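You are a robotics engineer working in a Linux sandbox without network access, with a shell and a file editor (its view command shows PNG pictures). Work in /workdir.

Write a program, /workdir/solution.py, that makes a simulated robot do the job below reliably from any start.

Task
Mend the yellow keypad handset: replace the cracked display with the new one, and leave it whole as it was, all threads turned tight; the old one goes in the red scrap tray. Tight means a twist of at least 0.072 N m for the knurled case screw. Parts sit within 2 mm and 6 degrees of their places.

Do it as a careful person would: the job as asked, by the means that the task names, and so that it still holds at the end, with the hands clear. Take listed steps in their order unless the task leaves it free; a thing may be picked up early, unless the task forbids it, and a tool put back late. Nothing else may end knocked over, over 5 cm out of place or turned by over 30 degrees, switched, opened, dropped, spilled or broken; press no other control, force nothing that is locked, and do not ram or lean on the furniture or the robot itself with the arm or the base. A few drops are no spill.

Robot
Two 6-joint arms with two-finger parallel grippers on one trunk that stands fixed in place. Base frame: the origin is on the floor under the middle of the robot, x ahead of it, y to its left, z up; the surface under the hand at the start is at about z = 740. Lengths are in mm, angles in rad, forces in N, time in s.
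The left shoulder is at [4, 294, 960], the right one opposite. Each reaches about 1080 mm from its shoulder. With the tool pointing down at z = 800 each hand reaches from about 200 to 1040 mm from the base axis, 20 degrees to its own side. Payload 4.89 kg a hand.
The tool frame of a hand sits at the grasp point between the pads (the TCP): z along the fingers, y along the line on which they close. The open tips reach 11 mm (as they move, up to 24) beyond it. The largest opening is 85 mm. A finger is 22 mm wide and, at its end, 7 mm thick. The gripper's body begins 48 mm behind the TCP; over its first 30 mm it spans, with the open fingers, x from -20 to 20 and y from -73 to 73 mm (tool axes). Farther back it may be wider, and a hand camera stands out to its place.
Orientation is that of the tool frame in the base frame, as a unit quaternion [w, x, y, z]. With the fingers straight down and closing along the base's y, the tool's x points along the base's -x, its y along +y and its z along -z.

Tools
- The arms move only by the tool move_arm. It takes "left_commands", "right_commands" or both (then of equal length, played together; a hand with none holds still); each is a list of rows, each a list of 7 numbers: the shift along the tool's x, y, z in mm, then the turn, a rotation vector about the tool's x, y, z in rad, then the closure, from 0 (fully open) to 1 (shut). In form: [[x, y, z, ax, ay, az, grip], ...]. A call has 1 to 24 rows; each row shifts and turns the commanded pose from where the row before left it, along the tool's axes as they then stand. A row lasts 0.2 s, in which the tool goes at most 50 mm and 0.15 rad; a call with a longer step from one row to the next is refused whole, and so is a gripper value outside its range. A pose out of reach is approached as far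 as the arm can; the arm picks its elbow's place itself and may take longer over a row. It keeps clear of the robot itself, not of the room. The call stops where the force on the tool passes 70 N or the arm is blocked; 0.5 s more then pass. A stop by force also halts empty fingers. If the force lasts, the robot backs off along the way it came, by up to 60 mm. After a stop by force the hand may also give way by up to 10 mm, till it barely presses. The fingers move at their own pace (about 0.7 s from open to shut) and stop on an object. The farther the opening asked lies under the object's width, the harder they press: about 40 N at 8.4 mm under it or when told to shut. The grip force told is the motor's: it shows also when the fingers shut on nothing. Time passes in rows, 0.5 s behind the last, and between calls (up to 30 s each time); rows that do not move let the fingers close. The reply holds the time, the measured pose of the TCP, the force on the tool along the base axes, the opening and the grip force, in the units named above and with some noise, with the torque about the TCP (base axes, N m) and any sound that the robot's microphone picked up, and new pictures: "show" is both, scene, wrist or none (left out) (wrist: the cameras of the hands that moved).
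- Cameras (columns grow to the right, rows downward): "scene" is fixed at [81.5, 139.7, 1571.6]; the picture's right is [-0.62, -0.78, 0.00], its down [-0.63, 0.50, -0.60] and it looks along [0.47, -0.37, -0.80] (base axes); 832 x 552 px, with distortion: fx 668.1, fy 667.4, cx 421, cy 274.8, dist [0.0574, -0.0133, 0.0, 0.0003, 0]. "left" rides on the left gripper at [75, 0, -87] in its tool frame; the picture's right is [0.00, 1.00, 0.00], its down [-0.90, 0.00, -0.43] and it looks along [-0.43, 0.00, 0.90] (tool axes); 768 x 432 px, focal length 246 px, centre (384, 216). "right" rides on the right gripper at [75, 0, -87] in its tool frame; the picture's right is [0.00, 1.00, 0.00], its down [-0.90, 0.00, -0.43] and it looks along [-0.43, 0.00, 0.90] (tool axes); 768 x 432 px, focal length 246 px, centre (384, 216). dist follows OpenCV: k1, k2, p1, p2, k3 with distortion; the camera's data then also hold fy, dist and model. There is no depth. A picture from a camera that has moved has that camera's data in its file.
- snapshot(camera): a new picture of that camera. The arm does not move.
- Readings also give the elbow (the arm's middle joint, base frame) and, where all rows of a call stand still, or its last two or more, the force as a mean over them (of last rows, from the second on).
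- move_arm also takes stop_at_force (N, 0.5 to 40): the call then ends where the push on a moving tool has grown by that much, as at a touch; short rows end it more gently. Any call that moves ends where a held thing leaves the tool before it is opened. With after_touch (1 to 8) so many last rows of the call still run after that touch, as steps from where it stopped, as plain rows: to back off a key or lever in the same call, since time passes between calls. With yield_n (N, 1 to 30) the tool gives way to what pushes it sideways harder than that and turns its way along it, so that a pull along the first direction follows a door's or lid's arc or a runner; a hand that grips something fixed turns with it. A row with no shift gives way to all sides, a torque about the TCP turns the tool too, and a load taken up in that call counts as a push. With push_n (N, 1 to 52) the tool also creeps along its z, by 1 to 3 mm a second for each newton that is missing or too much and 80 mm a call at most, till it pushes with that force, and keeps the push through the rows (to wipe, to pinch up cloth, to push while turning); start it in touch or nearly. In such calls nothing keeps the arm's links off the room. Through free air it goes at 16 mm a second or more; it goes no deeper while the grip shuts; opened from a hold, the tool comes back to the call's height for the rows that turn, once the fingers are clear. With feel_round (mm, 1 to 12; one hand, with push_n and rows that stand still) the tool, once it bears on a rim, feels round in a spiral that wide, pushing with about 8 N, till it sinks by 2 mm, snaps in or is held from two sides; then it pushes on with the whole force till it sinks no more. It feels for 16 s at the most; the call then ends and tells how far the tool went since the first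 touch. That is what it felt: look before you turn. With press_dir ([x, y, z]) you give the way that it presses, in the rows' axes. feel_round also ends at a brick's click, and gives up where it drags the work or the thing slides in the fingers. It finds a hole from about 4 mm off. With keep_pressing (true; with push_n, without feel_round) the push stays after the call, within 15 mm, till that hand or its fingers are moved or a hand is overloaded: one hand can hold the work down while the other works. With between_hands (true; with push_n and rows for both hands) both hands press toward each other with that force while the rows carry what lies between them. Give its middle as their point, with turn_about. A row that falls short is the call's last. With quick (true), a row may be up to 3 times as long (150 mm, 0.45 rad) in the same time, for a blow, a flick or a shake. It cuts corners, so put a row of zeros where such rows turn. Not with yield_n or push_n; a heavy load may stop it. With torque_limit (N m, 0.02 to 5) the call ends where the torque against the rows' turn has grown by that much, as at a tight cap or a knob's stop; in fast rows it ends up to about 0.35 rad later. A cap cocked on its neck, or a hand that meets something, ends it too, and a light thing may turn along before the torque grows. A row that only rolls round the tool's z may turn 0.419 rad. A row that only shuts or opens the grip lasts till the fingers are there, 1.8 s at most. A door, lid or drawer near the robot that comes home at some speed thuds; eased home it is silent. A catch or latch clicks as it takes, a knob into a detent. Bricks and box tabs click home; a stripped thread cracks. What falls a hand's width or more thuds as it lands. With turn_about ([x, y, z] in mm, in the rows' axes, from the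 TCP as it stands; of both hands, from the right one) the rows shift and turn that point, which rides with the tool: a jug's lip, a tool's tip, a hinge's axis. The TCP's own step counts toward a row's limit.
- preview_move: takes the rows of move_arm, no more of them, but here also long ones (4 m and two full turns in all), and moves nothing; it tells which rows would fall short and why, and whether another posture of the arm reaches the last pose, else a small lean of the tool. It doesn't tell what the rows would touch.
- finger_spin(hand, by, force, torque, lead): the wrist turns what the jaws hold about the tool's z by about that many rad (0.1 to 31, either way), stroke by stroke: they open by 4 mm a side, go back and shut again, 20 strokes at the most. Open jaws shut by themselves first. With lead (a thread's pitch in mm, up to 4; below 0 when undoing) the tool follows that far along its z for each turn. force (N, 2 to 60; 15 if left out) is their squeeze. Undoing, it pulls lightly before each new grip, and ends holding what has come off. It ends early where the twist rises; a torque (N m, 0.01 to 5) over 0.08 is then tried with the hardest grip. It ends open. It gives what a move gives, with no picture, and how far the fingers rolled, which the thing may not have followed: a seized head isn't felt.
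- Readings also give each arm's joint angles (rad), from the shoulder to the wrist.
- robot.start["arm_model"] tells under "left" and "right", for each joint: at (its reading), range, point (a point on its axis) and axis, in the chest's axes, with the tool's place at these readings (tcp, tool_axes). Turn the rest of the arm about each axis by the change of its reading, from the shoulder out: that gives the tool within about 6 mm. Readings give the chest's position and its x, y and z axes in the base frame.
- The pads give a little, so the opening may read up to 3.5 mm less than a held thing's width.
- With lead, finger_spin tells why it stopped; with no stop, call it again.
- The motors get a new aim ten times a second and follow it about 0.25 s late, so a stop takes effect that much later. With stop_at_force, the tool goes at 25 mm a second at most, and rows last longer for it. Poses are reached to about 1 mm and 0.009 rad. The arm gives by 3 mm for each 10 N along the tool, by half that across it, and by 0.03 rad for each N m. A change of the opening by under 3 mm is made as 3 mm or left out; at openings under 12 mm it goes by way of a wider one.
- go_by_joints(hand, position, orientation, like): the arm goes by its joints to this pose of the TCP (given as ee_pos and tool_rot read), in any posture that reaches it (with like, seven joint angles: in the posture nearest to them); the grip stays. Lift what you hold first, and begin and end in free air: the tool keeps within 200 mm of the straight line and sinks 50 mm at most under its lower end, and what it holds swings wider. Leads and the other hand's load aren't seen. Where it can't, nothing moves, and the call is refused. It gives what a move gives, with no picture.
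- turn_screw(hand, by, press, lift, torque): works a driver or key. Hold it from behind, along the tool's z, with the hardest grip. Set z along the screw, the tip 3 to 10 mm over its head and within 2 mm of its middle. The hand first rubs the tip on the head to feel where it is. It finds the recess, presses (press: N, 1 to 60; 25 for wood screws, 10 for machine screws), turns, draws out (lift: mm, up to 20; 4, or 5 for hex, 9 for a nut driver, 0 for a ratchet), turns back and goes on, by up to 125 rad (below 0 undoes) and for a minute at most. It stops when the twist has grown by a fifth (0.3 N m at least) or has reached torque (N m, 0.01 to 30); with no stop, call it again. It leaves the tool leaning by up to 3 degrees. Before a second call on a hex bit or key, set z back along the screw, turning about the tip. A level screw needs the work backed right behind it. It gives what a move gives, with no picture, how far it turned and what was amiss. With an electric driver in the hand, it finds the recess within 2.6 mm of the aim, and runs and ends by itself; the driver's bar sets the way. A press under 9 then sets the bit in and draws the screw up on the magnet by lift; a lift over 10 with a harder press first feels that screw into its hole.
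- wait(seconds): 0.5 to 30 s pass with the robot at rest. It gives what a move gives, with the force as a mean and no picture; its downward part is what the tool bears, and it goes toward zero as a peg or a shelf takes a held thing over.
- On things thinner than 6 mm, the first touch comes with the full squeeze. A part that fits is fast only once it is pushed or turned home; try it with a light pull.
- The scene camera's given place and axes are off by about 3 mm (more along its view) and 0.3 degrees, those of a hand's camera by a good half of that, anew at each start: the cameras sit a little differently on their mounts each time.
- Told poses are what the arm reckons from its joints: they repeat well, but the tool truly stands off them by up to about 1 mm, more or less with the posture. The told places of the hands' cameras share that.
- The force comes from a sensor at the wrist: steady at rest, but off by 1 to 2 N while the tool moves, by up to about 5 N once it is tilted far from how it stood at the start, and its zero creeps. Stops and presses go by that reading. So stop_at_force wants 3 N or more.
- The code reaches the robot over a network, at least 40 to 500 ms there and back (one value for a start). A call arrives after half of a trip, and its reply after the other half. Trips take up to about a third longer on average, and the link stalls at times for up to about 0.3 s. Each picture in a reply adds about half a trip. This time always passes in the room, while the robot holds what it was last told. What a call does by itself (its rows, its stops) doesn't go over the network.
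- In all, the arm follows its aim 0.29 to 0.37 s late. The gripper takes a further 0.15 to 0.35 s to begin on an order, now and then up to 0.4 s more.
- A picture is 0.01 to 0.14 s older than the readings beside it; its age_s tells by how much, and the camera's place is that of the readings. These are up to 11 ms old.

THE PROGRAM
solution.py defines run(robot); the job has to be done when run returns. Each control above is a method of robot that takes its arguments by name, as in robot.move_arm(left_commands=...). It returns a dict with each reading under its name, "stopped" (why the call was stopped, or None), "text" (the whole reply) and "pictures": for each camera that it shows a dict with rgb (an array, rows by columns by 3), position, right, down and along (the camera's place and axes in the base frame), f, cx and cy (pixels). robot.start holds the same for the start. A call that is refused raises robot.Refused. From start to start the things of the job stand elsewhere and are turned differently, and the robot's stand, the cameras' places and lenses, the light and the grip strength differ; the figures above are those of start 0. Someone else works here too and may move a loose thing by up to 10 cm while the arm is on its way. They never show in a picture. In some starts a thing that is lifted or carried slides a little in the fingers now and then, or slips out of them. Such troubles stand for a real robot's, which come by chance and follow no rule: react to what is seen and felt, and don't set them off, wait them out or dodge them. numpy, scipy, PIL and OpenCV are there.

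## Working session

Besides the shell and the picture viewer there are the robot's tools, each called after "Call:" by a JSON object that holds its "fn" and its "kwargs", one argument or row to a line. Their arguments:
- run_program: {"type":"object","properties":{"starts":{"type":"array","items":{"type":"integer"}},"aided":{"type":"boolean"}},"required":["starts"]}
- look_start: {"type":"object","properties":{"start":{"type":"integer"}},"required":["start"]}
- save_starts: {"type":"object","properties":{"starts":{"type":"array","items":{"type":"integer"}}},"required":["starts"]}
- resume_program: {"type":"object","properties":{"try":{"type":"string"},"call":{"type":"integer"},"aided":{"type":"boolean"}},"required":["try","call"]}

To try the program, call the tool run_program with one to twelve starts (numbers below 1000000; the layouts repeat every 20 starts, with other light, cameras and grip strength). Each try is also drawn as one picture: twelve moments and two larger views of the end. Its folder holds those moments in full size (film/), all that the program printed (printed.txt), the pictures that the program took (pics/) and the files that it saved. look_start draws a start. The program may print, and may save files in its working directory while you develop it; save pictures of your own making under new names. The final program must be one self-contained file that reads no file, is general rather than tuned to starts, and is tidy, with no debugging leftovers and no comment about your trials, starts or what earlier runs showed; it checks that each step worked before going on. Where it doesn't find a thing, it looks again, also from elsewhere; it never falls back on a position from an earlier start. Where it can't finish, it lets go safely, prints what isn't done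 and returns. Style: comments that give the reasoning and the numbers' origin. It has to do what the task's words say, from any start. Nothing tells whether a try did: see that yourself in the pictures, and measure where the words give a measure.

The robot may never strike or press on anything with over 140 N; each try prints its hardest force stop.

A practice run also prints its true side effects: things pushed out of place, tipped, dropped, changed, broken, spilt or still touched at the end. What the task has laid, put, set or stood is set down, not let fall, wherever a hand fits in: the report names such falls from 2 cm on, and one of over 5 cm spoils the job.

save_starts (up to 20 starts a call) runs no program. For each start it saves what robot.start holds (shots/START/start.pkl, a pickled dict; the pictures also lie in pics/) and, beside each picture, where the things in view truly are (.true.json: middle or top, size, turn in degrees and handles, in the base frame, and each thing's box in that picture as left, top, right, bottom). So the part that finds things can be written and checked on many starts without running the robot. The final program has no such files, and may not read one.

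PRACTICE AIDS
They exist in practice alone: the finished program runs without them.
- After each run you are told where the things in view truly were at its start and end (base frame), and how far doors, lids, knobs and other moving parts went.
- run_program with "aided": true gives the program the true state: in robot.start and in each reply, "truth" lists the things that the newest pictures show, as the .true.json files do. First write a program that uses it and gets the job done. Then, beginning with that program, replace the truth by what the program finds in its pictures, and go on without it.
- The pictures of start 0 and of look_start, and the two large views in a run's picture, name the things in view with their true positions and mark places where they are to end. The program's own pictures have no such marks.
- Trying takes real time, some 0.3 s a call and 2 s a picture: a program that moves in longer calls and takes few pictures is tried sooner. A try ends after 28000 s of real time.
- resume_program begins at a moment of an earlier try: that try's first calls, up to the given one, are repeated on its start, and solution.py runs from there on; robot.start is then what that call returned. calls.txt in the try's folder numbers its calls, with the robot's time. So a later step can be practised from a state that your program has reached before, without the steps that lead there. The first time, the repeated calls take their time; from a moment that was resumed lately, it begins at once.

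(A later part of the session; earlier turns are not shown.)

View /tmp/m.png

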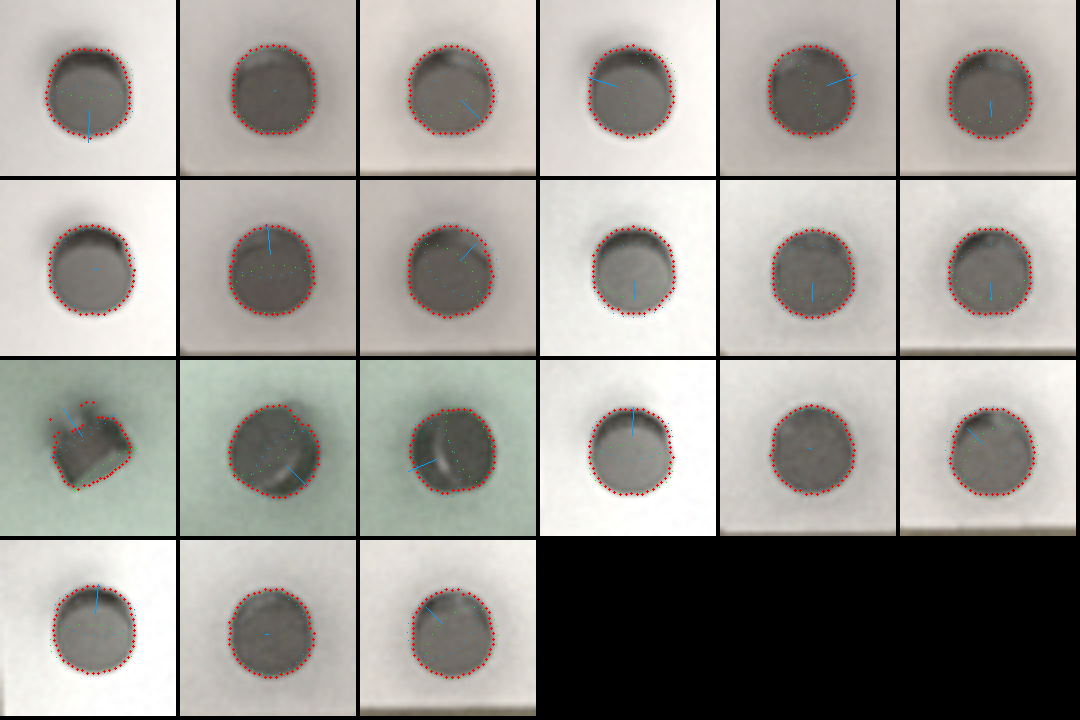

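```bash
cd /workdir; ls; wc -l src/*.py; cat src/job.py
```

```text
debug.txt
dev
pics
runs
shots
solution.py
src
src_bak_019
src_bak_025
src_bak_034
src_bak_047
src_bak_052
src_bak_053
start0
  163 src/hand.py
  709 src/job.py
  117 src/lost.py
   56 src/models.py
   97 src/things.py
  358 src/vision.py
 1500 total
from vision import *
from models import *
from lost import *
from hand import *
from things import *

# --------------------------------------------------------------------------- the job

TIGHT = 0.092                 # N m: the 0.072 asked for, plus twice the scatter of a mean of four readings
LOOK = 50.0                   # TCP above the handset's body: the fingertips pass 7 mm over the screw heads
RIB = 2.0                     # height of the ribs that hold the parts in their seats
STROKE_GAP = 22.0             # opening in which the fingers turn freely round a screw head
THREAD = 2.8                  # a screw that its thread has just taken stands this much higher than a tight one
ACROSS = flat(0, 0, 0, -np.pi / 2)   # turned so, the fingers hide least of the handset from the camera


class Job:
    def __init__(self, robot):
        self.robot = robot
        self.hand = Hand(robot, 'right')
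        self.handset = Thing('handset', np.vstack([COVER_EDGES, CRADLE_EDGES, shifted(KEYPAD_EDGES, (-28, 0, 5))]),
                             HANDSET_BOXES)
        self.board = board = Thing('spares board', BOARD_EDGES, BOARD_BOXES)
        self.block = Thing('screw block', BLOCK_EDGES, BLOCK_BOXES, np.pi, proof=0.8)
        self.tray = Thing('scrap tray', TRAY_EDGES, TRAY_BOXES, np.pi, proof=0.5)
        # The fingers ride off a part unless they cover 2.5 mm of its side, so thin ones are taken low.
        # Cover and retainer are shells: their rims hang 10 and 4 mm below the tops of their stands.
        # Both are too long for the fingers, which take them lengthwise through their windows.
        self.cover = Part('cover', COVER_EDGES, 58, 3.0, (-3.3, 9), (0, 0, 0), board, (55, 50, 9), hover=13.0)
        self.retainer = Part('retainer', RETAINER_EDGES, 50, 1.8, (-26.1, 54.4), (0, 0, 0), board, (73, -50, 12),
                             grip_x=-5.0, hover=7.0)
        self.retainer.boxes += RIDER_BOXES
        self.keypad = Part('keypad', KEYPAD_EDGES, 42, 1.4, (0, 42), (-28, 0, 5), board, CLEARING)
        self.earpiece = Part('earpiece', EARPIECE_EDGES, 22, 0.8, (0, 8.6), (47, 0, 5), board, CLEARING, period=np.pi)
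        self.new = Part('new display', DISPLAY_EDGES, 44, 0.8, (0, 46), (20, 0, 0), board, (-100, -60, 12))
        self.old = Part('cracked display', DISPLAY_EDGES, 44, 0.8, (0, 46), (20, 0, 0), self.tray, (0, 0, 4))
        self.old.play = (35, 14, 1.0)   # anywhere in the tray will do
        self.screws = [Screw(f'{end} screw', x, self.block) for end, x in zip(('lower', 'upper'), SCREW_X)]
        self.parts = [self.cover, self.retainer, self.old, self.new, *self.screws]
        for one, other in ((self.old, self.new), self.screws):
            one.twin, other.twin = other, one
        self.bench = BENCH
        self.far_limit = np.inf
        self.carried = None

    # ----------------------------------------------------------------------- finding things

    def above(self, T, height=LOOK):
        return at_height(levelled(T), self.bench + BODY_TOP + height)

    def lookout(self, T, yaw, height=LOOK):
        """A pose from which to search round T, as near to it as leaflet and wall allow."""
        return self.above(flat(min(T[0, 3], self.far_limit - 60), max(T[1, 3], self.hand.right_limit + 10), 0, yaw), height)

    def surfaces(self, part):
        """Where the part can lie: poses of the surfaces and their half sizes, the upper ones first."""
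        return [(raised(self.handset.at, part.seat[2, 3]), (68, 29)),
                (raised(self.block.at, 12), (17, 38)),
                (raised(self.tray.at, 4), (55, 65)),
                (part.store.at @ part.stand, (20, 15)),
                (raised(self.board.at, 5), (145, 100)),
                (flat(0, 0, self.bench), (np.inf, np.inf))]

    def support(self, part, T):
        """The height at which the part would lie at that place."""
        return next(top[2, 3] for top, half in self.surfaces(part) if np.all(np.abs((inv(top) @ T)[:2, 3]) < half))

    def recognise(self, view, thing, reach, near=None):
        """Looks for the thing within reach of its last place, and notes where it is."""
        if thing.twin:
            view.hide(thing.edges, thing.twin.at)
        near, is_part = levelled(thing.at if near is None else near), isinstance(thing, Part)
        heights = [near[2, 3]]
        if is_part:
            near = at_height(near, self.support(thing, near))
            heights = sorted({top[2, 3] for top, _ in self.surfaces(thing)}, key=lambda z: abs(z - near[2, 3]))
        best, T = -1.0, near

        def try_pose(guess, spread=LEVEL, doubt=0.0):
            nonlocal best, T
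            fitted, share = view.fit(thing.edges, guess, spread)
            # A pose in which nothing is known to bear the part has to fit clearly better.
            if is_part and (abs(fitted[2, 3] - self.support(thing, fitted)) > 0.7 or tilt_of(fitted) > 0.02):
                doubt += 0.15
            if share - doubt > best:
                best, T = share - doubt, fitted

        try_pose(near)
        for z in heights:
            if best < 0.85:
                try_pose(view.find(thing.edges, at_height(near, z), reach, thing.period), doubt=0.1 * (best > 0.55))
        if best < 0.8 and is_part and thing.period:
            try_pose(T, LOOSE, 0.05)
        if thing.period > np.pi:
            # The outlines are nearly symmetric, so only the finer edges tell the ends apart.
            try_pose(T @ flat(0, 0, 0, np.pi), doubt=0.03)
        # Of a thing at a new place, more has to show before it is believed.
        share, sight = (0.5, 0.25) if apart(T, near) < 5 else (thing.proof, 0.45)
        if best < share or view.in_sight(thing.edges, T) < sight:
            return False
        thing.at = T if is_part else at_height(levelled(T), near[2, 3])
        return True

    def hunt(self, fixture):
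        """Looks for a fixture that is not at its place from three sides, and from higher up if the hand is empty."""
        for height, reach in [(LOOK, 130)] if self.carried else [(100, 130), (220, 260)]:
            for yaw in (0, np.pi / 2, -np.pi / 2):
                self.hand.to(self.lookout(fixture.at, yaw, height)).arrive()
                if self.recognise(self.look(), fixture, reach):
                    return
        raise Unfinished(f'the {fixture.name} is not to be found')

    def look(self):
        view = self.hand.look()
        if self.carried:
            view.hide(self.carried.edges, self.hand.at @ self.carried.held)
        return view

    def locate(self, thing):
        """Ends with the hand over the thing and its pose measured from there, where errors matter least."""
        for _ in range(4):
            before = thing.at
            self.hand.to(self.above(self.hand.aim, max(LOOK, self.hand.aim[2, 3] - self.bench - BODY_TOP)))
            self.hand.to(self.above(before)).arrive()
            view = self.look()
            if not self.recognise(view, thing, 40):
                if isinstance(thing, Part):
                    raise Mishap('it does not lie where it was')
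                self.hunt(thing)
            elif apart(before, thing.at) < 8 and abs(wrap(yaw_of(before) - yaw_of(thing.at))) < 0.2:
                return view
        raise Unfinished(f'the {thing.name} is seen at another place each time')

    def survey(self, things, height, middle):
        """Finds things that stand at that height, from far above the middle and then from round it."""
        wanted = list(things)
        for dx, dy, yaw in ((0, 0, 0), (-100, -120, 0), (-50, 150, 0), (0, 0, np.pi / 2)):
            x, y = middle[0] + dx, middle[1] + dy
            self.hand.jaws(85).to(flat(x, y, BENCH + 320, yaw), 45).arrive()
            view = self.look()
            for thing in (self.handset, *things):
                if thing in wanted and self.recognise(view, thing, 300, flat(x, y, height)):
                    wanted.remove(thing)
                if thing not in wanted:
                    view.hide(thing.edges, thing.at)
            if not wanted:
                return
        raise Unfinished('not found: ' + ', '.join(thing.name for thing in wanted))

    def gauge(self):
        """Finds the camera's true place on the hand and the handset's true pose."""
        hand, handset = self.hand, self.handset
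        views = []
        for yaw in (np.pi / 2, -np.pi / 2, 0):
            hand.to(self.above(flat(*handset.at[:3, 3], yaw)), 45).arrive()
            views.append(self.look())
        edges = np.vstack([COVER_EDGES, CRADLE_EDGES])
        _, T, share = calibrate(views, edges, handset.at, 2.0)
        if share < 0.6:
            raise Mishap('the views of the handset do not agree')
        # Pictures from above cannot tell a high camera from a low bench; a touch on a screw head can.
        top = self.feel_height(T @ self.screws[0].seat @ flat(0, 0, SCREW_HEAD))
        self.bench = top - SCREW_HEAD - COVER_TOP - BODY_TOP
        hand.mount, T, _ = calibrate(views, edges, at_height(levelled(T), self.bench + BODY_TOP), 0.01)
        # Which end is which is settled now, and the opened handset would not show it.
        handset.at, handset.edges, handset.period = levelled(T), COVER_EDGES, np.pi
        for part in (self.cover, self.retainer, self.keypad, self.earpiece, self.old, *self.screws):
            part.at = handset.at @ part.seat

    def feel_height(self, spot):
        """Touches the spot with shut fingers and returns its height."""
        hand, reach = self.hand, finger_reach(0)
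        hand.jaws(0).to(self.above(spot)).to(raised(levelled(spot), reach + 5)).arrive()
        if not hand.lower(11):
            raise Unfinished('the fingers feel nothing where a screw head should be')
        hand.press()
        height = hand.at[2, 3] - reach
        hand.to(self.above(hand.aim))
        return height

    def refresh(self, view, fixture):
        """Measures a fixture anew if enough of it shows. False if it is neither at its place nor near it."""
        return view.in_sight(fixture.edges, fixture.at) < 0.3 or self.recognise(view, fixture, 130)

    # ----------------------------------------------------------------------- carrying parts

    def still_holds(self):
        return self.carried and self.hand.holds(self.carried.span)

    def usual_grip(self, part):
        between_ribs = part in (self.old, self.new) and apart(part.at, self.handset.at @ part.seat) < 10
        return CORNER_GRIP if between_ribs else part.grip

    def grasp(self, part, goal, width, clearance):
        """Feels its way down to the goal from that far above it, takes the part and queues a short lift."""
        hand = self.hand
        hand.align(at_height(goal, max(hand.aim[2, 3], goal[2, 3] + clearance))).to(raised(goal, clearance)).go()
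        if not hand.land(goal[2, 3]) and hand.at[2, 3] > goal[2, 3] + 1.2:
            raise Mishap('the fingers met something beside it')
        # 8.4 mm under the width gives the full grip.
        hand.jaws(width - 8.5).go()
        if not hand.holds(width):
            raise Mishap('the fingers missed it')
        # The pads have squared the part and centred it between them; only x and z are as the hand landed.
        self.carried, part.span, part.held = part, width, inv(goal) @ part.at
        part.held[[0, 2], 3] = (inv(hand.at) @ part.at)[[0, 2], 3]
        hand.by(6, 3)

    def in_hand(self, view, part):
        """Measures how the part lies in the fingers: it can slide and pitch, but the pads fix the rest."""
        if not self.still_holds():
            raise Mishap('it slipped out')
        # A screw's outline looks the same at any pitch, and is too small to tell its height.
        now, spread = self.hand.at @ part.held, IN_PADS if part.period else UPRIGHT
        T, share = view.fit(part.edges, now, spread)
        if share < 0.7:
            for dx in (-8, -4, 0, 4, 8):
                for pitch in (-0.16, -0.08, 0, 0.08, 0.16) if part.period else (0,):
                    other, more = view.fit(part.edges, now @ pose((dx, 0, 0), (0, pitch, 0)), spread)
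                    if more > share + 0.1:
                        T, share = other, more
        if share > 0.3:
            x, y, z, _, pitch, yaw = twist(inv(now) @ T)
            # A pitch under 0.012 rad is within the scatter of the fit.
            part.held = part.held @ pose((x, y, z), (0, pitch if abs(pitch) > 0.012 else 0, yaw))

    def bring(self, part, base, spot):
        """Carries the part over a spot on a fixture and measures both. Returns the hand's goal there."""
        hand = self.hand
        hand.to(self.above(hand.aim @ part.held, part.carry) @ inv(part.held), 12)
        for _ in range(4):
            before = base.at
            hand.to(self.above(before @ spot, part.carry) @ inv(part.held), 25).arrive()
            view = hand.look()
            self.in_hand(view, part)
            view.hide(part.edges, hand.at @ part.held)
            if not self.refresh(view, base):
                self.hunt(base)
            if apart(before, base.at) < 5:
                return base.at @ spot @ inv(part.held)
        raise Unfinished(f'the {base.name} is seen at another place each time')

    def put(self, part, base, spot):
        hand = self.hand
        for _ in range(4):
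            goal = self.bring(part, base, spot)
            hand.align(at_height(goal, hand.aim[2, 3])).to(raised(goal, part.hover), 12).go()
            hand.lower(part.hover + 3)
            hand.press()
            log('   put', part.name, twist(inv(goal) @ hand.at))
            # Higher than this it rests on something. Low fingers stop on the ribs, with the part between them.
            if hand.at[2, 3] - goal[2, 3] < (1.0 + max(RIB - part.tips, 0) if base is self.handset else 2.5):
                break
        self.let_go()

    def let_go(self):
        """Opens the fingers and queues the way up. The part is then to be looked for under them."""
        hand, part = self.hand, self.carried
        if part:
            part.at, self.carried = levelled(hand.at @ part.held), None
        hand.jaws(hand.opening + 11).to(at_height(hand.aim, max(hand.aim[2, 3], self.bench + BODY_TOP + LOOK)), 15)

    def dab(self, goal, clearance):
        """Comes down on the goal from that far above it, till it touches. Returns the hand's height there."""
        hand = self.hand
        hand.to(at_height(hand.aim, max(hand.aim[2, 3], goal[2, 3] + clearance)))
        hand.to(raised(goal, clearance), 6).go()
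        hand.lower(clearance + SCREW_SHANK + 2)
        hand.press()
        return hand.at[2, 3]

    def sits(self, part, base):
        """Looks where the part is, and whether that is its place on the base: its stand, or flat in its seat."""
< truncated lines 296-414 >
...(part, 0)):
            return True
        part.at = fallen
        return False

    def rescue(self, part, mishap):
        """After a mishap, finds the part and brings it to its stand, unless it has fallen into its seat."""
        tried = []
        for _ in range(10):
            if mishap:
                print(f'{part.name}: {mishap}')
            try:
                # Fingers that have just lost a part need a moment to show it.
                self.hand.rest(3).go()
                if self.still_holds() and part in self.screws:
                    self.stand_up(part)
                elif self.still_holds():
                    self.dab(self.bring(part, part.store, part.stand), 13)
                self.let_go()
                self.seek(part)
                if part.is_stored() or self.is_seated(part):
                    return
                self.take_up(part, tried)
                mishap = None
            except Mishap as another:
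                mishap = another
        raise Unfinished(f'the {part.name} cannot be picked up')

    # ----------------------------------------------------------------------- screws

    def over_hole(self, screw, tips):
        """The hand's pose on the screw's axis, with the fingertips that far above the cover."""
        z = self.handset.at[2, 3] + COVER_TOP + tips + finger_reach(screw.width)
        return flat(*screw.at[:2, 3], z, yaw_of(self.hand.aim))

    def visit(self, screw):
        """Goes over the screw's hole in the handset and measures where that is."""
        for _ in range(4):
            screw.at = self.handset.at @ screw.seat
            self.hand.jaws(STROKE_GAP).to(self.above(screw.at @ ACROSS)).arrive()
            view, before = self.look(), screw.at
            if not self.refresh(view, self.handset):
                self.hunt(self.handset)
            screw.at = self.handset.at @ screw.seat
            if apart(screw.at, before) < 5:
                return view
        raise Unfinished('the handset is seen at another place each time')

    def stands(self, screw, height):
        """Looks whether the screw stands upright in its hole, that far above its seat, and notes its axis."""
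        T, share = self.visit(screw).fit(HEAD_EDGES, raised(screw.at, height), UPRIGHT)
        log('   stands', twist(inv(screw.at) @ T)[:3], share)
        if share < 0.55 or apart(T, screw.at) > 1.5:
            return False
        screw.at = T
        return True

    def unscrew(self, screw):
        """Turns the screw out in strokes of nearly a full turn, and ends holding it."""
        hand = self.hand
        self.visit(screw)
        hand.roll(WRIST_LIMIT - hand.wrist).to(self.over_hole(screw, 1.3), 5).rest(3).go()
        zero = hand.force[2]
        for stroke in range(1, 11):
            hand.jaws(0).roll(-WRIST_LIMIT - hand.wrist).go()
            if not hand.holds(screw.width):
                raise Unfinished(f'the fingers do not find the {screw.name}')
            # The thread is 3 mm long at 0.5 mm a turn. While it holds, a pull lifts the handset's 2 N.
            if stroke >= 6:
                hand.by(4, 2).rest(3).go()
                if hand.force[2] - zero > -1.1:
                    self.carried, screw.held = screw, inv(screw.grip)
                    return
                hand.by(-4, 2)
            # The fingers follow the head up, so that it can be set down on its underside later.
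            hand.jaws(STROKE_GAP).to(self.over_hole(screw, min(1.3 + 0.55 * stroke, 4.5)))
            hand.roll(WRIST_LIMIT - hand.wrist).go()
        raise Unfinished(f'the {screw.name} does not come out')

    def enter_block(self, screw, spot):
        """Puts the held screw's tip into the block's hole at the spot. False if it does not find the hole."""
        block, gripped = self.block, screw.held
        self.bring(screw, block, spot)
        # A picture cannot tell a slide downward from one sideways; a touch beside the hole can.
        beside = raised(block.at @ spot, SCREW_SHANK) @ flat(0, 7, 0)
        surface = self.dab(beside @ inv(gripped), 5)
        seen, screw.held = screw.held, inv(at_height(beside @ inv(gripped), surface)) @ beside
        log('   enter', twist(gripped)[:3], twist(seen)[:3], twist(screw.held)[:3])
        if max(np.linalg.norm((other - gripped)[:3, 3]) for other in (seen, screw.held)) > 1.4:
            self.bring(screw, block, spot)
        # The hole takes a tip that is 0.5 mm off. A screw that has tipped in the pads points along them.
        along = [(sign * dx, 0) for dx in (1.6, 2.4, 3.2) for sign in (1, -1)]
        for dx, dy in [(0, 0), (0.8, 0), (-0.8, 0), (0, 0.8), (0, -0.8), *along]:
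            goal = at_height(block.at @ spot @ flat(dx, dy, 0) @ inv(screw.held), surface)
            if self.dab(goal, 3) < surface - 1.5:
                return True
        return False

    def take_out(self, screw):
        """Turns the screw out and stands it in its hole in the block."""
        for _ in range(3):
            try:
                self.unscrew(screw)
                if not self.enter_block(screw, screw.stand):
                    raise Mishap('it does not find its hole in the block')
                self.let_go()
                if self.sits(screw, self.block):
                    return
                raise Mishap('it does not stand in the block')
            except Mishap as mishap:
                self.rescue(screw, mishap)
                if screw.is_stored():
                    return
                # It has fallen back, and the thread has taken it again by some unknown amount.
                self.tighten(screw, 29)
        raise Unfinished(f'the {screw.name} does not get into the block')

    def take_screw(self, screw):
        """Grips the screw crosswise first, which centres it between the pads in both directions."""
        hand = self.hand
        hand.jaws(STROKE_GAP)
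        # The block is loose, and takes the screws along if it is moved.
        self.locate(self.block)
        screw.at = self.block.at @ screw.stand
        self.locate(screw)
        goal = levelled(screw.at) @ screw.grip
        hand.to(raised(goal, 8)).roll(np.pi / 2).go()
        if hand.lower(8, 2.7):
            raise Mishap('the fingers met something beside it')
        hand.jaws(0).jaws(STROKE_GAP).roll(-np.pi / 2).jaws(0).go()
        if not hand.holds(screw.width):
            raise Mishap('the fingers missed it')
        self.carried, screw.held = screw, flat(0, 0, screw.at[2, 3] - hand.at[2, 3])
        hand.by(8, 4)

    def insert(self, screw):
        """Lets the held screw slide from the pads into its hole, with its tip 3 mm over the hole's mouth.

        If it were still gripped when the thread takes it, it would jerk the light handset into line,
        and the loose parts inside would jump their ribs.
        """
        goal = self.bring(screw, self.handset, raised(screw.seat, SCREW_SHANK + 3) @ ACROSS)
        log('   insert', twist(screw.held)[:3])
        if np.hypot(*screw.held[:2, 3]) > 0.9:
            raise Mishap('it has slid in the fingers')
        self.hand.settle(goal)
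        self.let_go()

    def tighten(self, screw, slack):
        """Turns the screw in till it is tight, the first slack rad of that in long strokes."""
        hand = self.hand
        idle, twists = [], []
        turned = twisted = 0.0
        while turned < slack + 19 and twisted < TIGHT:
            if not idle or hand.wrist > WRIST_LIMIT - 0.3:
                hand.jaws(STROKE_GAP).roll(-WRIST_LIMIT - hand.wrist).to(self.over_hole(screw, 2.5), 5).rest().go()
                idle.append(hand.torque)
                # The fingers go down 1.2 mm, more than a stroke takes, so they never pull on the thread.
                hand.jaws(0).by(-1.2)
            # Near the end the twist is read after each short turn, at once, as it fades when the fingers
            # rest. They slip at 0.12 N m, which spares the thread.
            step = min(max(slack - turned, 0.35), WRIST_LIMIT - hand.wrist)
            hand.roll(step).go()
            turned += step
            if not hand.holds(screw.width):
                raise Unfinished(f'the fingers lost the {screw.name}')
            twists.append(hand.torque)
            twisted = np.sum(twists[-4:]) / 4 - np.mean(idle)
        hand.jaws(STROKE_GAP).to(self.above(hand.aim), 10)
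        print(f'{screw.name}: twist {twisted:.3f} N m after {turned:.1f} rad')
        if twisted < TIGHT:
            raise Unfinished(f'the {screw.name} does not get tight')

    def fasten(self, screw):
        for _ in range(5):
            try:
                if apart(screw.at, self.handset.at @ screw.seat) > 6:
                    self.take_screw(screw)
                    self.insert(screw)
                if not self.stands(screw, THREAD):
                    raise Mishap('it does not stand in its hole')
                # The head seats after 30 rad or more.
                return self.tighten(screw, 29)
            except Mishap as mishap:
                self.rescue(screw, mishap)
        raise Unfinished(f'the {screw.name} would not go into its hole')

    def is_home(self, screw):
        """Feels whether the head is as low as it was before the repair."""
        head = self.handset.at @ screw.seat @ flat(0, 0, SCREW_HEAD) @ ACROSS
        proud = self.feel_height(head) - head[2, 3]
        print(f'{screw.name}: head {proud:+.1f} mm against before')
        return proud < 1.0

    def lies_right(self):
        """Looks down into the closed handset: is the cover flat, and the display still between its ribs?"""
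        hand, handset = self.hand, self.handset
        # This puts the camera over the window's upper end, from where it sees under the lower edge.
        hand.to(self.above(handset.at @ flat(48, -70, 0) @ ACROSS)).arrive()
        view = self.look()
        T, share = view.fit(COVER_EDGES, handset.at, SEATED)

        def orange(ys):
            strips = [[(x, y, 4) for y in ys] for x in np.arange(1.0, 4.1, 0.5)]
            return np.mean(view.sample(view.rgb, view.project(apply(T, strips))) @ ORANGE, 1)

        # A seated display's tab is hidden by the retainer; it shows once the display is 1 mm out.
        tab = orange(np.arange(-7, 8)) - orange([-15, -14, -13, -12, 12, 13, 14, 15])
        log('   lies', twist(inv(handset.at) @ T)[:3], twist(T)[3:] * 1000, share, tab)
        return tilt_of(T) < 0.012 and tab.max() < 0.05

    # ----------------------------------------------------------------------- the steps

    def find_handset(self):
        Hand(self.robot, 'left').to(flat(450, 300, 1060)).arrive()
        for _ in range(3):
            self.survey([self.handset], BENCH + BODY_TOP, (600, -240))   # the middle of the right hand's reach
            try:
                return self.gauge()
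            except Mishap as mishap:
                print(f'handset: {mishap}')
        raise Unfinished('the handset cannot be measured')

    def find_fixtures(self):
        # The camera looks forward, so the hand stays a little short of the handset.
        self.survey([self.board, self.block, self.tray], self.bench, self.handset.at[:2, 3] - (70, 0))
        self.new.at = self.board.at @ self.new.stand
        # Beyond the things of the job stand a leaflet and a wall, of which the wrist has to stay clear.
        self.far_limit = self.handset.at[0, 3] + 150
        self.hand.right_limit = min(self.tray.at[1, 3], self.block.at[1, 3]) - 25

    def take_out_screws(self):
        for screw in self.screws:
            self.take_out(screw)

    def open_case(self):
        self.move(self.cover, self.board)
        self.handset.edges = SHELL_EDGES
        self.move(self.retainer, self.board)
        self.handset.edges = BODY_EDGES

    def scrap_old_display(self):
        self.move(self.old, self.tray)

    def fit_new_display(self):
        self.new.at = self.board.at @ self.new.stand
        self.move(self.new, self.handset)

    def fit_retainer(self):
        self.handset.edges = SHELL_EDGES
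        self.move(self.retainer, self.handset)
        # Keypad and earpiece have ridden on the retainer, so they are moved only if they have shifted on it.
        for rider in (self.keypad, self.earpiece):
            rider.at = self.handset.at @ rider.seat
            self.move(rider, self.handset)

    def fit_cover(self):
        self.move(self.cover, self.handset)
        self.handset.edges = COVER_EDGES

    def fasten_screws(self):
        reworked = count = 0
        while count < len(self.screws):
            screw, count = self.screws[count], count + 1
            self.fasten(screw)
            if not (self.is_home(screw) and self.lies_right()):
                if reworked == 2:
                    raise Unfinished('the handset does not close as it did before')
                self.rework(self.screws[:count])
                reworked, count = reworked + 1, 0
        # The second screw may have drawn the cover down a little further under the first.
        self.stands(self.screws[0], 0)
        self.tighten(self.screws[0], 0)

    def rework(self, screws):
        """Opens the handset again and puts everything in it back into its seat."""
        print('something is out of its seat: the handset is opened again')
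        for screw in screws:
            self.take_out(screw)
        self.open_case()
        self.move(self.new, self.handset)
        self.fit_retainer()
        self.fit_cover()

    def steps(self):
        return [('find and measure the handset', self.find_handset),
                ('find spares board, screw block and scrap tray', self.find_fixtures),
                ('take out the case screws', self.take_out_screws),
                ('lift off cover and retainer', self.open_case),
                ('put the cracked display in the scrap tray', self.scrap_old_display),
                ('fit the new display', self.fit_new_display),
                ('put back retainer, keypad and earpiece', self.fit_retainer),
                ('put back the cover', self.fit_cover),
                ('turn the case screws tight', self.fasten_screws)]

    def withdraw(self):
        """Sets down whatever is still held, and takes the hand up and clear."""
        hand, part = self.hand, self.carried
        hand.go()
        if self.still_holds():
            hand.lower((hand.at @ part.held)[2, 3] - self.bench + 3, 2.5)
        self.let_go()
        hand.to(at_height(hand.aim, max(hand.aim[2, 3], self.bench + 200))).arrive()


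def run(robot):
    job = Job(robot)
    steps, troubles = job.steps(), (Unfinished, Mishap, robot.Refused)
    try:
        while steps:
            steps[0][1]()
            print('done:', steps.pop(0)[0])
    except troubles as trouble:
        print(f'stopped: {trouble}. Not done: ' + '; '.join(name for name, _ in steps))
    try:
        job.withdraw()
    except troubles as trouble:
        print(f'the hand could not be taken clear: {trouble}')
```

```bash
cd /workdir; cat src/lost.py; cat src/things.py
```

```text
from vision import *
from models import *

# --------------------------------------------------------------------------- parts that have fallen

WAYS = np.array([(np.cos(t), np.sin(t)) for t in np.linspace(0, 2 * np.pi, 48, endpoint=False)])


def best_of(results):
    return max(results, key=lambda result: result[1])


def plate_pose(views, edges, near, reach):
    """The pose of a flat part that has fallen, and the share of its edges that fit."""
    return best_of(fit(views, edges, T, LEANING, (7, 4, 2.5, 1.5, 1.5))
                   for view in views for T in view.find_leaning(edges, near, reach))


def dark_spots(views, ground, near, reach):
    """Points just above the ground at which the views agree on a dark spot of a screw head's size, with scores."""
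    axis = np.arange(-reach, reach, 1.0)
    grid = np.stack(np.broadcast_arrays(near[0, 3] + axis[:, None], near[1, 3] + axis, 0), -1)
    floor, spots = ground(grid), []
    # The head's middle lies 3.5 to 9.5 mm above what bears it.
    for z in np.arange(floor.min() + 4, floor.max() + 10, 4):
        slope = 0
        for view in views:
            pixels = view.project(grid + (0, 0, z))
            # Opening wipes out the bright shank and the glints.
            light = cv2.morphologyEx(view.sample(view.rgb, pixels).max(2), cv2.MORPH_OPEN, np.ones((5, 5)))
            gx, gy = np.gradient(cv2.GaussianBlur(np.log(light + 0.1), (0, 0), 1.5))
            slope = slope + (gx + 1j * gy) * (view.sample(view.free, pixels) > 0.99) / (np.hypot(gx, gy) + 0.03)
        score = np.mean([(complex(x, -y) * np.roll(slope, (-round(7 * x), -round(7 * y)), (0, 1))).real
                         for x, y in WAYS[::3]], 0) * (np.abs(floor + 6.5 - z) < 5) / len(views)
        peaks = np.argwhere((score == cv2.dilate(score, np.ones((15, 15)))) & (score > 0.3))
        spots += [(grid[i, j] + (0, 0, z), score[i, j]) for i, j in peaks]
    return sorted(spots, key=lambda spot: -spot[1])[:10]


def dark_outline(view, centre):
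    """The pixels at which the dark spot round that point ends."""
    size = SCREW_WIDTH / 2 * view.focal[0] / np.linalg.norm(view.camera[:3, 3] - centre)
    rays = view.project(centre) + WAYS[:, None] * np.arange(0.25 * size, 1.6 * size, 0.25)[:, None]
    light = view.sample(view.rgb, rays).max(2)
    # The first steep rise counts, not a brighter edge beyond it.
    rise = (light[:, 8:] - light[:, :-8]) / (np.maximum.accumulate(light, 1)[:, :-8] + 0.01)
    edge = rays[np.arange(len(WAYS)), rise.argmax(1) + 4]
    return edge[view.sample(view.free, edge[None])[0] > 0.99]


def shank_sign(views, centre, axis):
    """How clearly a thin bright or dark line runs from the head along the axis."""
    ridges = []
    for view in views:
        side = np.cross(axis, view.camera[:3, 3] - centre)
        line = centre + np.outer(SCREW_HEAD / 2 + SCREW_SHANK * np.linspace(0.4, 0.9, 4), axis)
        lines = line + np.outer((-3, 0, 3), side / np.linalg.norm(side))[:, None]
        left, mid, right = view.sample(view.rgb, view.project(lines))
        ridges.append(np.abs(mid - np.clip(mid, np.minimum(left, right), np.maximum(left, right))).mean())
    return np.mean(ridges)


def screw_pose(views, centre):
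    """The pose of a screw that lies anyhow, by its head's outlines, and the share of them that fit."""
    rims = np.vstack([np.c_[WAYS * SCREW_WIDTH / 2, np.full(len(WAYS), z)] for z in (-SCREW_HEAD / 2, SCREW_HEAD / 2)])

    def refine(start):
        outlines = [dark_outline(view, start[:3, 3]) for view in views]

        def misses(c):
            # How far each point lies outside the rims' hull, which is the most in any direction.
            T = start @ pose(c[:3], (c[3], c[4], 0))
            return np.concatenate([np.max(points @ WAYS.T - np.max(view.project(apply(T, rims)) @ WAYS.T, 0), 1)
                                   for view, points in zip(views, outlines)])

        c = np.zeros(5)
        for reach in (4, 2):
            c = robust_solve(misses, c, (3, 3, 3, 0.5, 0.5), reach)
        return start @ pose(c[:3], (c[3], c[4], 0)), np.sum(np.maximum(1 - np.abs(misses(c)) / 2, 0)) / len(WAYS) / len(views)

    turns = [(0, 0), *(0.8 * WAYS[::8]), *(1.57 * WAYS[:24:6])]
    # The outlines are found the better, the nearer the start is to the head's middle.
    for _ in range(2):
        T, share = refine(best_of(refine(pose(centre, (*turn, 0))) for turn in turns)[0])
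        centre, axis = T[:3, 3], T[:3, 2]
    # A shank that points down may be hidden, so that is assumed unless it shows at the other end.
    if shank_sign(views, centre, axis) > shank_sign(views, centre, -axis) + 0.04 * axis[2]:
        T = T @ pitched(np.pi)
    # A screw rests on its tip, on tip and rim, on its side or on its head; small tilts are the fit's scatter.
    if abs(axis[2]) > 0.9:
        T = pose(centre) @ pitched(np.pi * (T[2, 2] < 0))
    return T @ inv(HEAD_MIDDLE), share


def hand_outline(width):
    """Points on fingers, links and camera while the hand closes on that width, with a margin."""
    fingers = [(x, side * (opening / 2 + dy), dz - finger_reach(opening))
               for opening in (width, width + 11) for side in (-1, 1) for x in (-12, -6, 0, 6, 12)
               for dy, dz in ((0, 0), (8, 0), (0, 12), (8, 12), (0, 26), (8, 26), (4, 42), (26, 42))]
    return np.array(fingers + [(-100, y, 67) for y in (-25, 25)])


def enters_hole(held):
    """Whether a screw that is held so can be stood in a hole: the shank must show 3 mm below the fingers."""
    corners = apply(inv(held), [(x, 0, -finger_reach(SCREW_WIDTH)) for x in (-11, 11)])
    return held[2, 2] > 0.9 and corners[:, 2].min() > 3 - SCREW_SHANK


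def laying_pitch(held):
    """The hand's pitch that sets a screw down as upright as can be, in a pose in which it rests.

    Camera down, the hand can pitch by 0.45 rad before the camera nears the bench; camera up, by 0.87.
    """
    x, y, z = held[:3, 2]
    lean = np.arctan2(x, z)
    rest = 0 if enters_hole(held) else SCREW_LEAN if abs(lean) < 1.75 else np.pi / 2
    return np.clip(np.copysign(rest, lean) - lean, -0.45, 0.87) if abs(y) < 0.5 else 0.0
from vision import *
from models import *
from lost import *

# --------------------------------------------------------------------------- what is known of each thing

# Ribs cover half of a seated display's sides, except for a gap of 9 mm at its upper end. Leaning by
# 20 degrees, the fingers (22 mm wide) get one corner down into that gap and stay clear of the ribs.
CORNER_GRIP = flat(20.2, 0, 0.5) @ pitched(np.radians(20)) @ flat(-11, 0, finger_reach(44))
CLEARING = (-50, 0, 5)        # the free middle of the spares board


class Thing:
    """Something that is known by its edges; `at` is the pose in which it was last seen."""

    def __init__(self, name, edges, boxes, period=2 * np.pi, proof=0.6):
        self.name, self.edges, self.boxes = name, edges, boxes
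        self.period = period          # the turn after which it looks the same
        self.proof = proof            # share of its edges that must fit at a new place; more for plain shapes
        self.at = None
        self.twin = None              # another thing that looks like it


class Part(Thing):
    """A flat thing that is carried, as a rule by its two long sides."""

    carry = 17.0                      # height above the handset's body: clear of all, yet under 5 cm from the bench
    play = (12, 3, 0.1)               # how far it may be off its stand: sideways, upward and in tilt
    turns = (0, 1.2, -1.2, 2.4, -2.4)   # a search covers 0.6 rad either way

    def __init__(self, name, edges, width, tips, ends, seat, store, stand, grip_x=0.0, hover=4.0, **looks):
        half_length, _, height = np.abs(edges[:, :3]).max(0)
        super().__init__(name, edges, [(0, 0, height, 2 * half_length, width)], **looks)
        self.width = width
        self.tips = tips              # the fingertips' height above its underside
        self.slack = height - tips    # how far what lies under the fingers may keep them above their lowest aim
        self.ends = ends              # middle and width of the stretch by which it can be taken lengthwise
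        self.seat = flat(*seat)       # its place in the handset's frame
        self.store, self.stand = store, flat(*stand)   # the fixture that it is put aside on, and its place there
        self.grip = flat(grip_x, 0, tips + finger_reach(width))   # the hand's pose in its frame
        self.hover = hover            # from this height on it may meet something on its way into the seat
        self.held, self.span = None, width   # its pose in the hand's frame and its width between the pads

    def is_stored(self):
        off = inv(self.store.at @ self.stand) @ self.at
        return np.all(np.array([np.abs(off[:2, 3]).max(), off[2, 3], tilt_of(off)]) < self.play)

    def fallen_pose(self, views, near, ground):
        """Its likeliest pose within 130 mm of near, and how well that fits."""
        return plate_pose(views, self.edges, near, 130)

    def grips(self, usual):
        """Ways to take it as it lies: the hand's pose, the width between the pads and a handicap.

        A part that leans on one long side leaves no room for a finger there, but its ends are free.
        The fingers aim 1.5 mm low, as the height that was seen may be off by that.
        """
        middle, length = self.ends
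        lengthwise = flat(middle, 0, self.tips + finger_reach(length), np.pi / 2)
        for grip, width, handicap in ((usual, self.width, 0), (lengthwise, length, 1),
                                      (lengthwise @ flat(0, 0, 0, np.pi), length, 1)):
            for slide in (0, 6, -6):
                yield raised(self.at @ grip @ flat(slide, 0, 0), -1.5), width, handicap + abs(slide) / 6


class Screw(Part):
    """A case screw, which is taken by its knurled head."""

    carry = 25.0
    play = (2.5, 3, 0.1)
    turns = (0, 0)

    def __init__(self, name, x, block):
        super().__init__(name, SCREW_EDGES, 14, 1.4, None, (x, 0, COVER_TOP), block, (0, 20 * np.sign(x), 12),
                         period=0, proof=0.8)
        self.slack = 1.8

    def fallen_pose(self, views, near, ground):
        results = [(near, 0.0)]
        for centre, darkness in dark_spots(views, ground, near, 130):
            T, share = screw_pose(views, centre)
            # Weighted so, a screw scores like a flat part: above 0.75, where other dark spots stay under 0.65.
            results.append((T, 0.82 * share + 0.41 * darkness))
        return best_of(results)

    def grips(self, usual):
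        """Grips across the head or from end to end; the more upright it can then be set down, the better."""
        head, axis = self.at @ HEAD_MIDDLE, self.at[:3, 2]
        for yaw in np.arctan2(axis[1], axis[0]) + np.arange(8) * np.pi / 4:
            for pitch in (0, 0.45, -0.45, 0.7):
                for slide in (0, 6, -6):
                    # The fingertips reach 2.2 mm beyond the head's middle, as they do in the usual grip.
                    goal = flat(*head[:3, 3], yaw) @ pitched(pitch) @ flat(slide, 0, finger_reach(self.width) - 2.2)
                    held = inv(goal) @ self.at
                    if not 0.2 < abs(held[1, 2]) < 0.95:
                        turn = laying_pitch(held)
                        yield goal, self.width, 4 * tilt_of(pitched(turn) @ held) + abs(turn) + abs(slide) / 12
```

```bash
cd /workdir; sed -n 292,420p src/job.py
```

```text
                self.hand.jaws(part.width + 11)
                if self.sits(part, base):
                    return
                self.grasp(part, part.at @ self.usual_grip(part), part.width, 8)
                self.put(part, base, part.seat if base is self.handset else part.stand)
            except Mishap as mishap:
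                self.rescue(part, mishap)
                if base is part.store and part.is_stored():
                    return
        raise Unfinished(f'the {part.name} would not go to its place')

    # ----------------------------------------------------------------------- parts that have fallen

    def ground(self, points, part):
        """The height of whatever stands under each of the points, apart from that part."""
        heights = np.full(points.shape[:-1], self.bench)
        for thing in (self.handset, self.board, self.block, self.tray, *self.parts):
            local = apply(inv(levelled(thing.at)), points)
            for x, y, top, length, width in thing.boxes if thing is not part else ():
                inside = (np.abs(local[..., 0] - x) < length / 2) & (np.abs(local[..., 1] - y) < width / 2)
                heights = np.where(inside, np.maximum(heights, thing.at[2, 3] + top), heights)
        return heights

    def inspect(self, part, place, yaw):
        """Looks round the place from three sides. Returns the part's likeliest pose there, and how well it fits."""
        hand, views = self.hand, []
        hand.jaws(85).to(self.above(hand.aim))
        for side in (np.pi / 2, -np.pi / 2, 0):
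            hand.to(self.lookout(place, side)).arrive()
            views.append(hand.look())
            # Parts that have been put aside are not to be taken for this one.
            for other in self.parts:
                if other is part.twin or other is not part and other.is_stored():
                    views[-1].hide(other.edges, other.at)
        near = flat(*place[:2, 3], self.bench, yaw)
        T, share = part.fallen_pose(views, near, lambda points: self.ground(points, part))
        log('   inspect', part.name, twist(T), 'tilt', tilt_of(T), share)
        return T, share

    def seek(self, part):
        """Finds a part however it lies: round where it was last, and else round each of the fixtures."""
        for turn in part.turns:
            yaw, found = yaw_of(part.at) + turn, []
            for place in (part.at, self.handset.at, self.block.at, self.board.at, self.tray.at):
                T, share = self.inspect(part, place, yaw)
                # What shows off to one side is measured again from close by.
                found.append(self.inspect(part, T, yaw) if share > 0.45 and apart(T, place) > 25 else (T, share))
                if found[-1][1] > 0.75:
                    break
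            T, share = best_of(found)
            if share > 0.65:
                part.at = T
                return
        raise Unfinished(f'the {part.name} is not to be found')

    def take_up(self, part, tried):
        """Takes a part as it lies, by the best grip that is clear of everything and unlike those tried."""
        hand, options = self.hand, []
        for goal, width, handicap in part.grips(self.usual_grip(part)):
            points, wrist = apply(goal, hand_outline(width)), apply(goal, WRIST)
            rise = max(np.max(self.ground(points, part) - points[:, 2]), 0)
            # Turned by more than 2.25 rad, the wrist would reach its end on the way to some places.
            if rise < part.slack and abs(yaw_of(goal)) < 2.25 and wrist[0] < self.far_limit and wrist[1] > hand.right_limit:
                # Grips within 12 mm and 0.4 rad of each other fail alike.
                alike = sum(np.linalg.norm(twist(inv(other) @ goal) * (1, 1, 1, 30, 30, 30)) < 12 for other in tried)
                options.append((handicap + rise + 3 * alike, raised(goal, rise), width))
        # From this height the fingers clear a cover that leans, whichever way they lean themselves.
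        hand.to(self.above(hand.aim, 70)).go()
        log('   options', len(options))
        for cost, goal, width in sorted(options, key=lambda option: option[0]):
            if hand.reaches(goal):
                log('   take_up', cost, twist(goal), width, twist(inv(goal) @ part.at))
                tried.append(goal)
                hand.jaws(width + 11)
                return self.grasp(part, goal, width, 25)
        raise Unfinished(f'the fingers cannot get at the {part.name}')

    def stand_up(self, screw):
        """Sets down a screw that is held anyhow: into the block if it can, or else more upright than it was."""
        hand, pitch, lean = self.hand, laying_pitch(screw.held), np.arctan2(*screw.held[[0, 2], 2])
        # The hand has to lean sideways, as the robot is close behind it. At the block it leans away from
        # the wall; on the board the screw's head goes to the left, so that the next grip does.
        if enters_hole(screw.held):
            base, spot = self.block, screw.stand @ flat(0, 0, 0, np.copysign(np.pi / 2, pitch) * (abs(pitch) > 0.1))
        else:
            base, spot = self.board, flat(*CLEARING, np.copysign(np.pi / 2, lean))
        hand.to(self.above(hand.aim, LOOK + 4), 12).to(self.above(base.at @ spot, LOOK + 4), 25).go()
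        if base is self.block:
            screw.held = pose(screw.held[:3, 3]) @ pitched(lean)
            self.enter_block(screw, spot)
        else:
            head = pose((screw.held @ HEAD_MIDDLE)[:3, 3])
            self.dab(raised(base.at @ spot, 8) @ pitched(pitch) @ inv(head), 12)

    def is_seated(self, part):
        """Whether a part that has fallen is in its seat after all."""
        seat, fallen = self.handset.at @ part.seat, part.at
        if part not in self.screws:
            return np.linalg.norm(twist(inv(seat) @ fallen) * (1, 1, 1, 60, 60, 15)) < 4
        # A screw that its thread holds must not be pulled at, however far it is in.
        if apart(fallen, seat) < 5 and (self.stands(part, THREAD) or self.stands(part, 0)):
            return True
        part.at = fallen
        return False

    def rescue(self, part, mishap):
        """After a mishap, finds the part and brings it to its stand, unless it has fallen into its seat."""
        tried = []
        for _ in range(10):
            if mishap:
                print(f'{part.name}: {mishap}')
            try:
                # Fingers that have just lost a part need a moment to show it.
                self.hand.rest(3).go()
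                if self.still_holds() and part in self.screws:
                    self.stand_up(part)
                elif self.still_holds():
                    self.dab(self.bring(part, part.store, part.stand), 13)
                self.let_go()
                self.seek(part)
                if part.is_stored() or self.is_seated(part):
                    return
                self.take_up(part, tried)
                mishap = None
            except Mishap as another:
                mishap = another
        raise Unfinished(f'the {part.name} cannot be picked up')

    # ----------------------------------------------------------------------- screws
```

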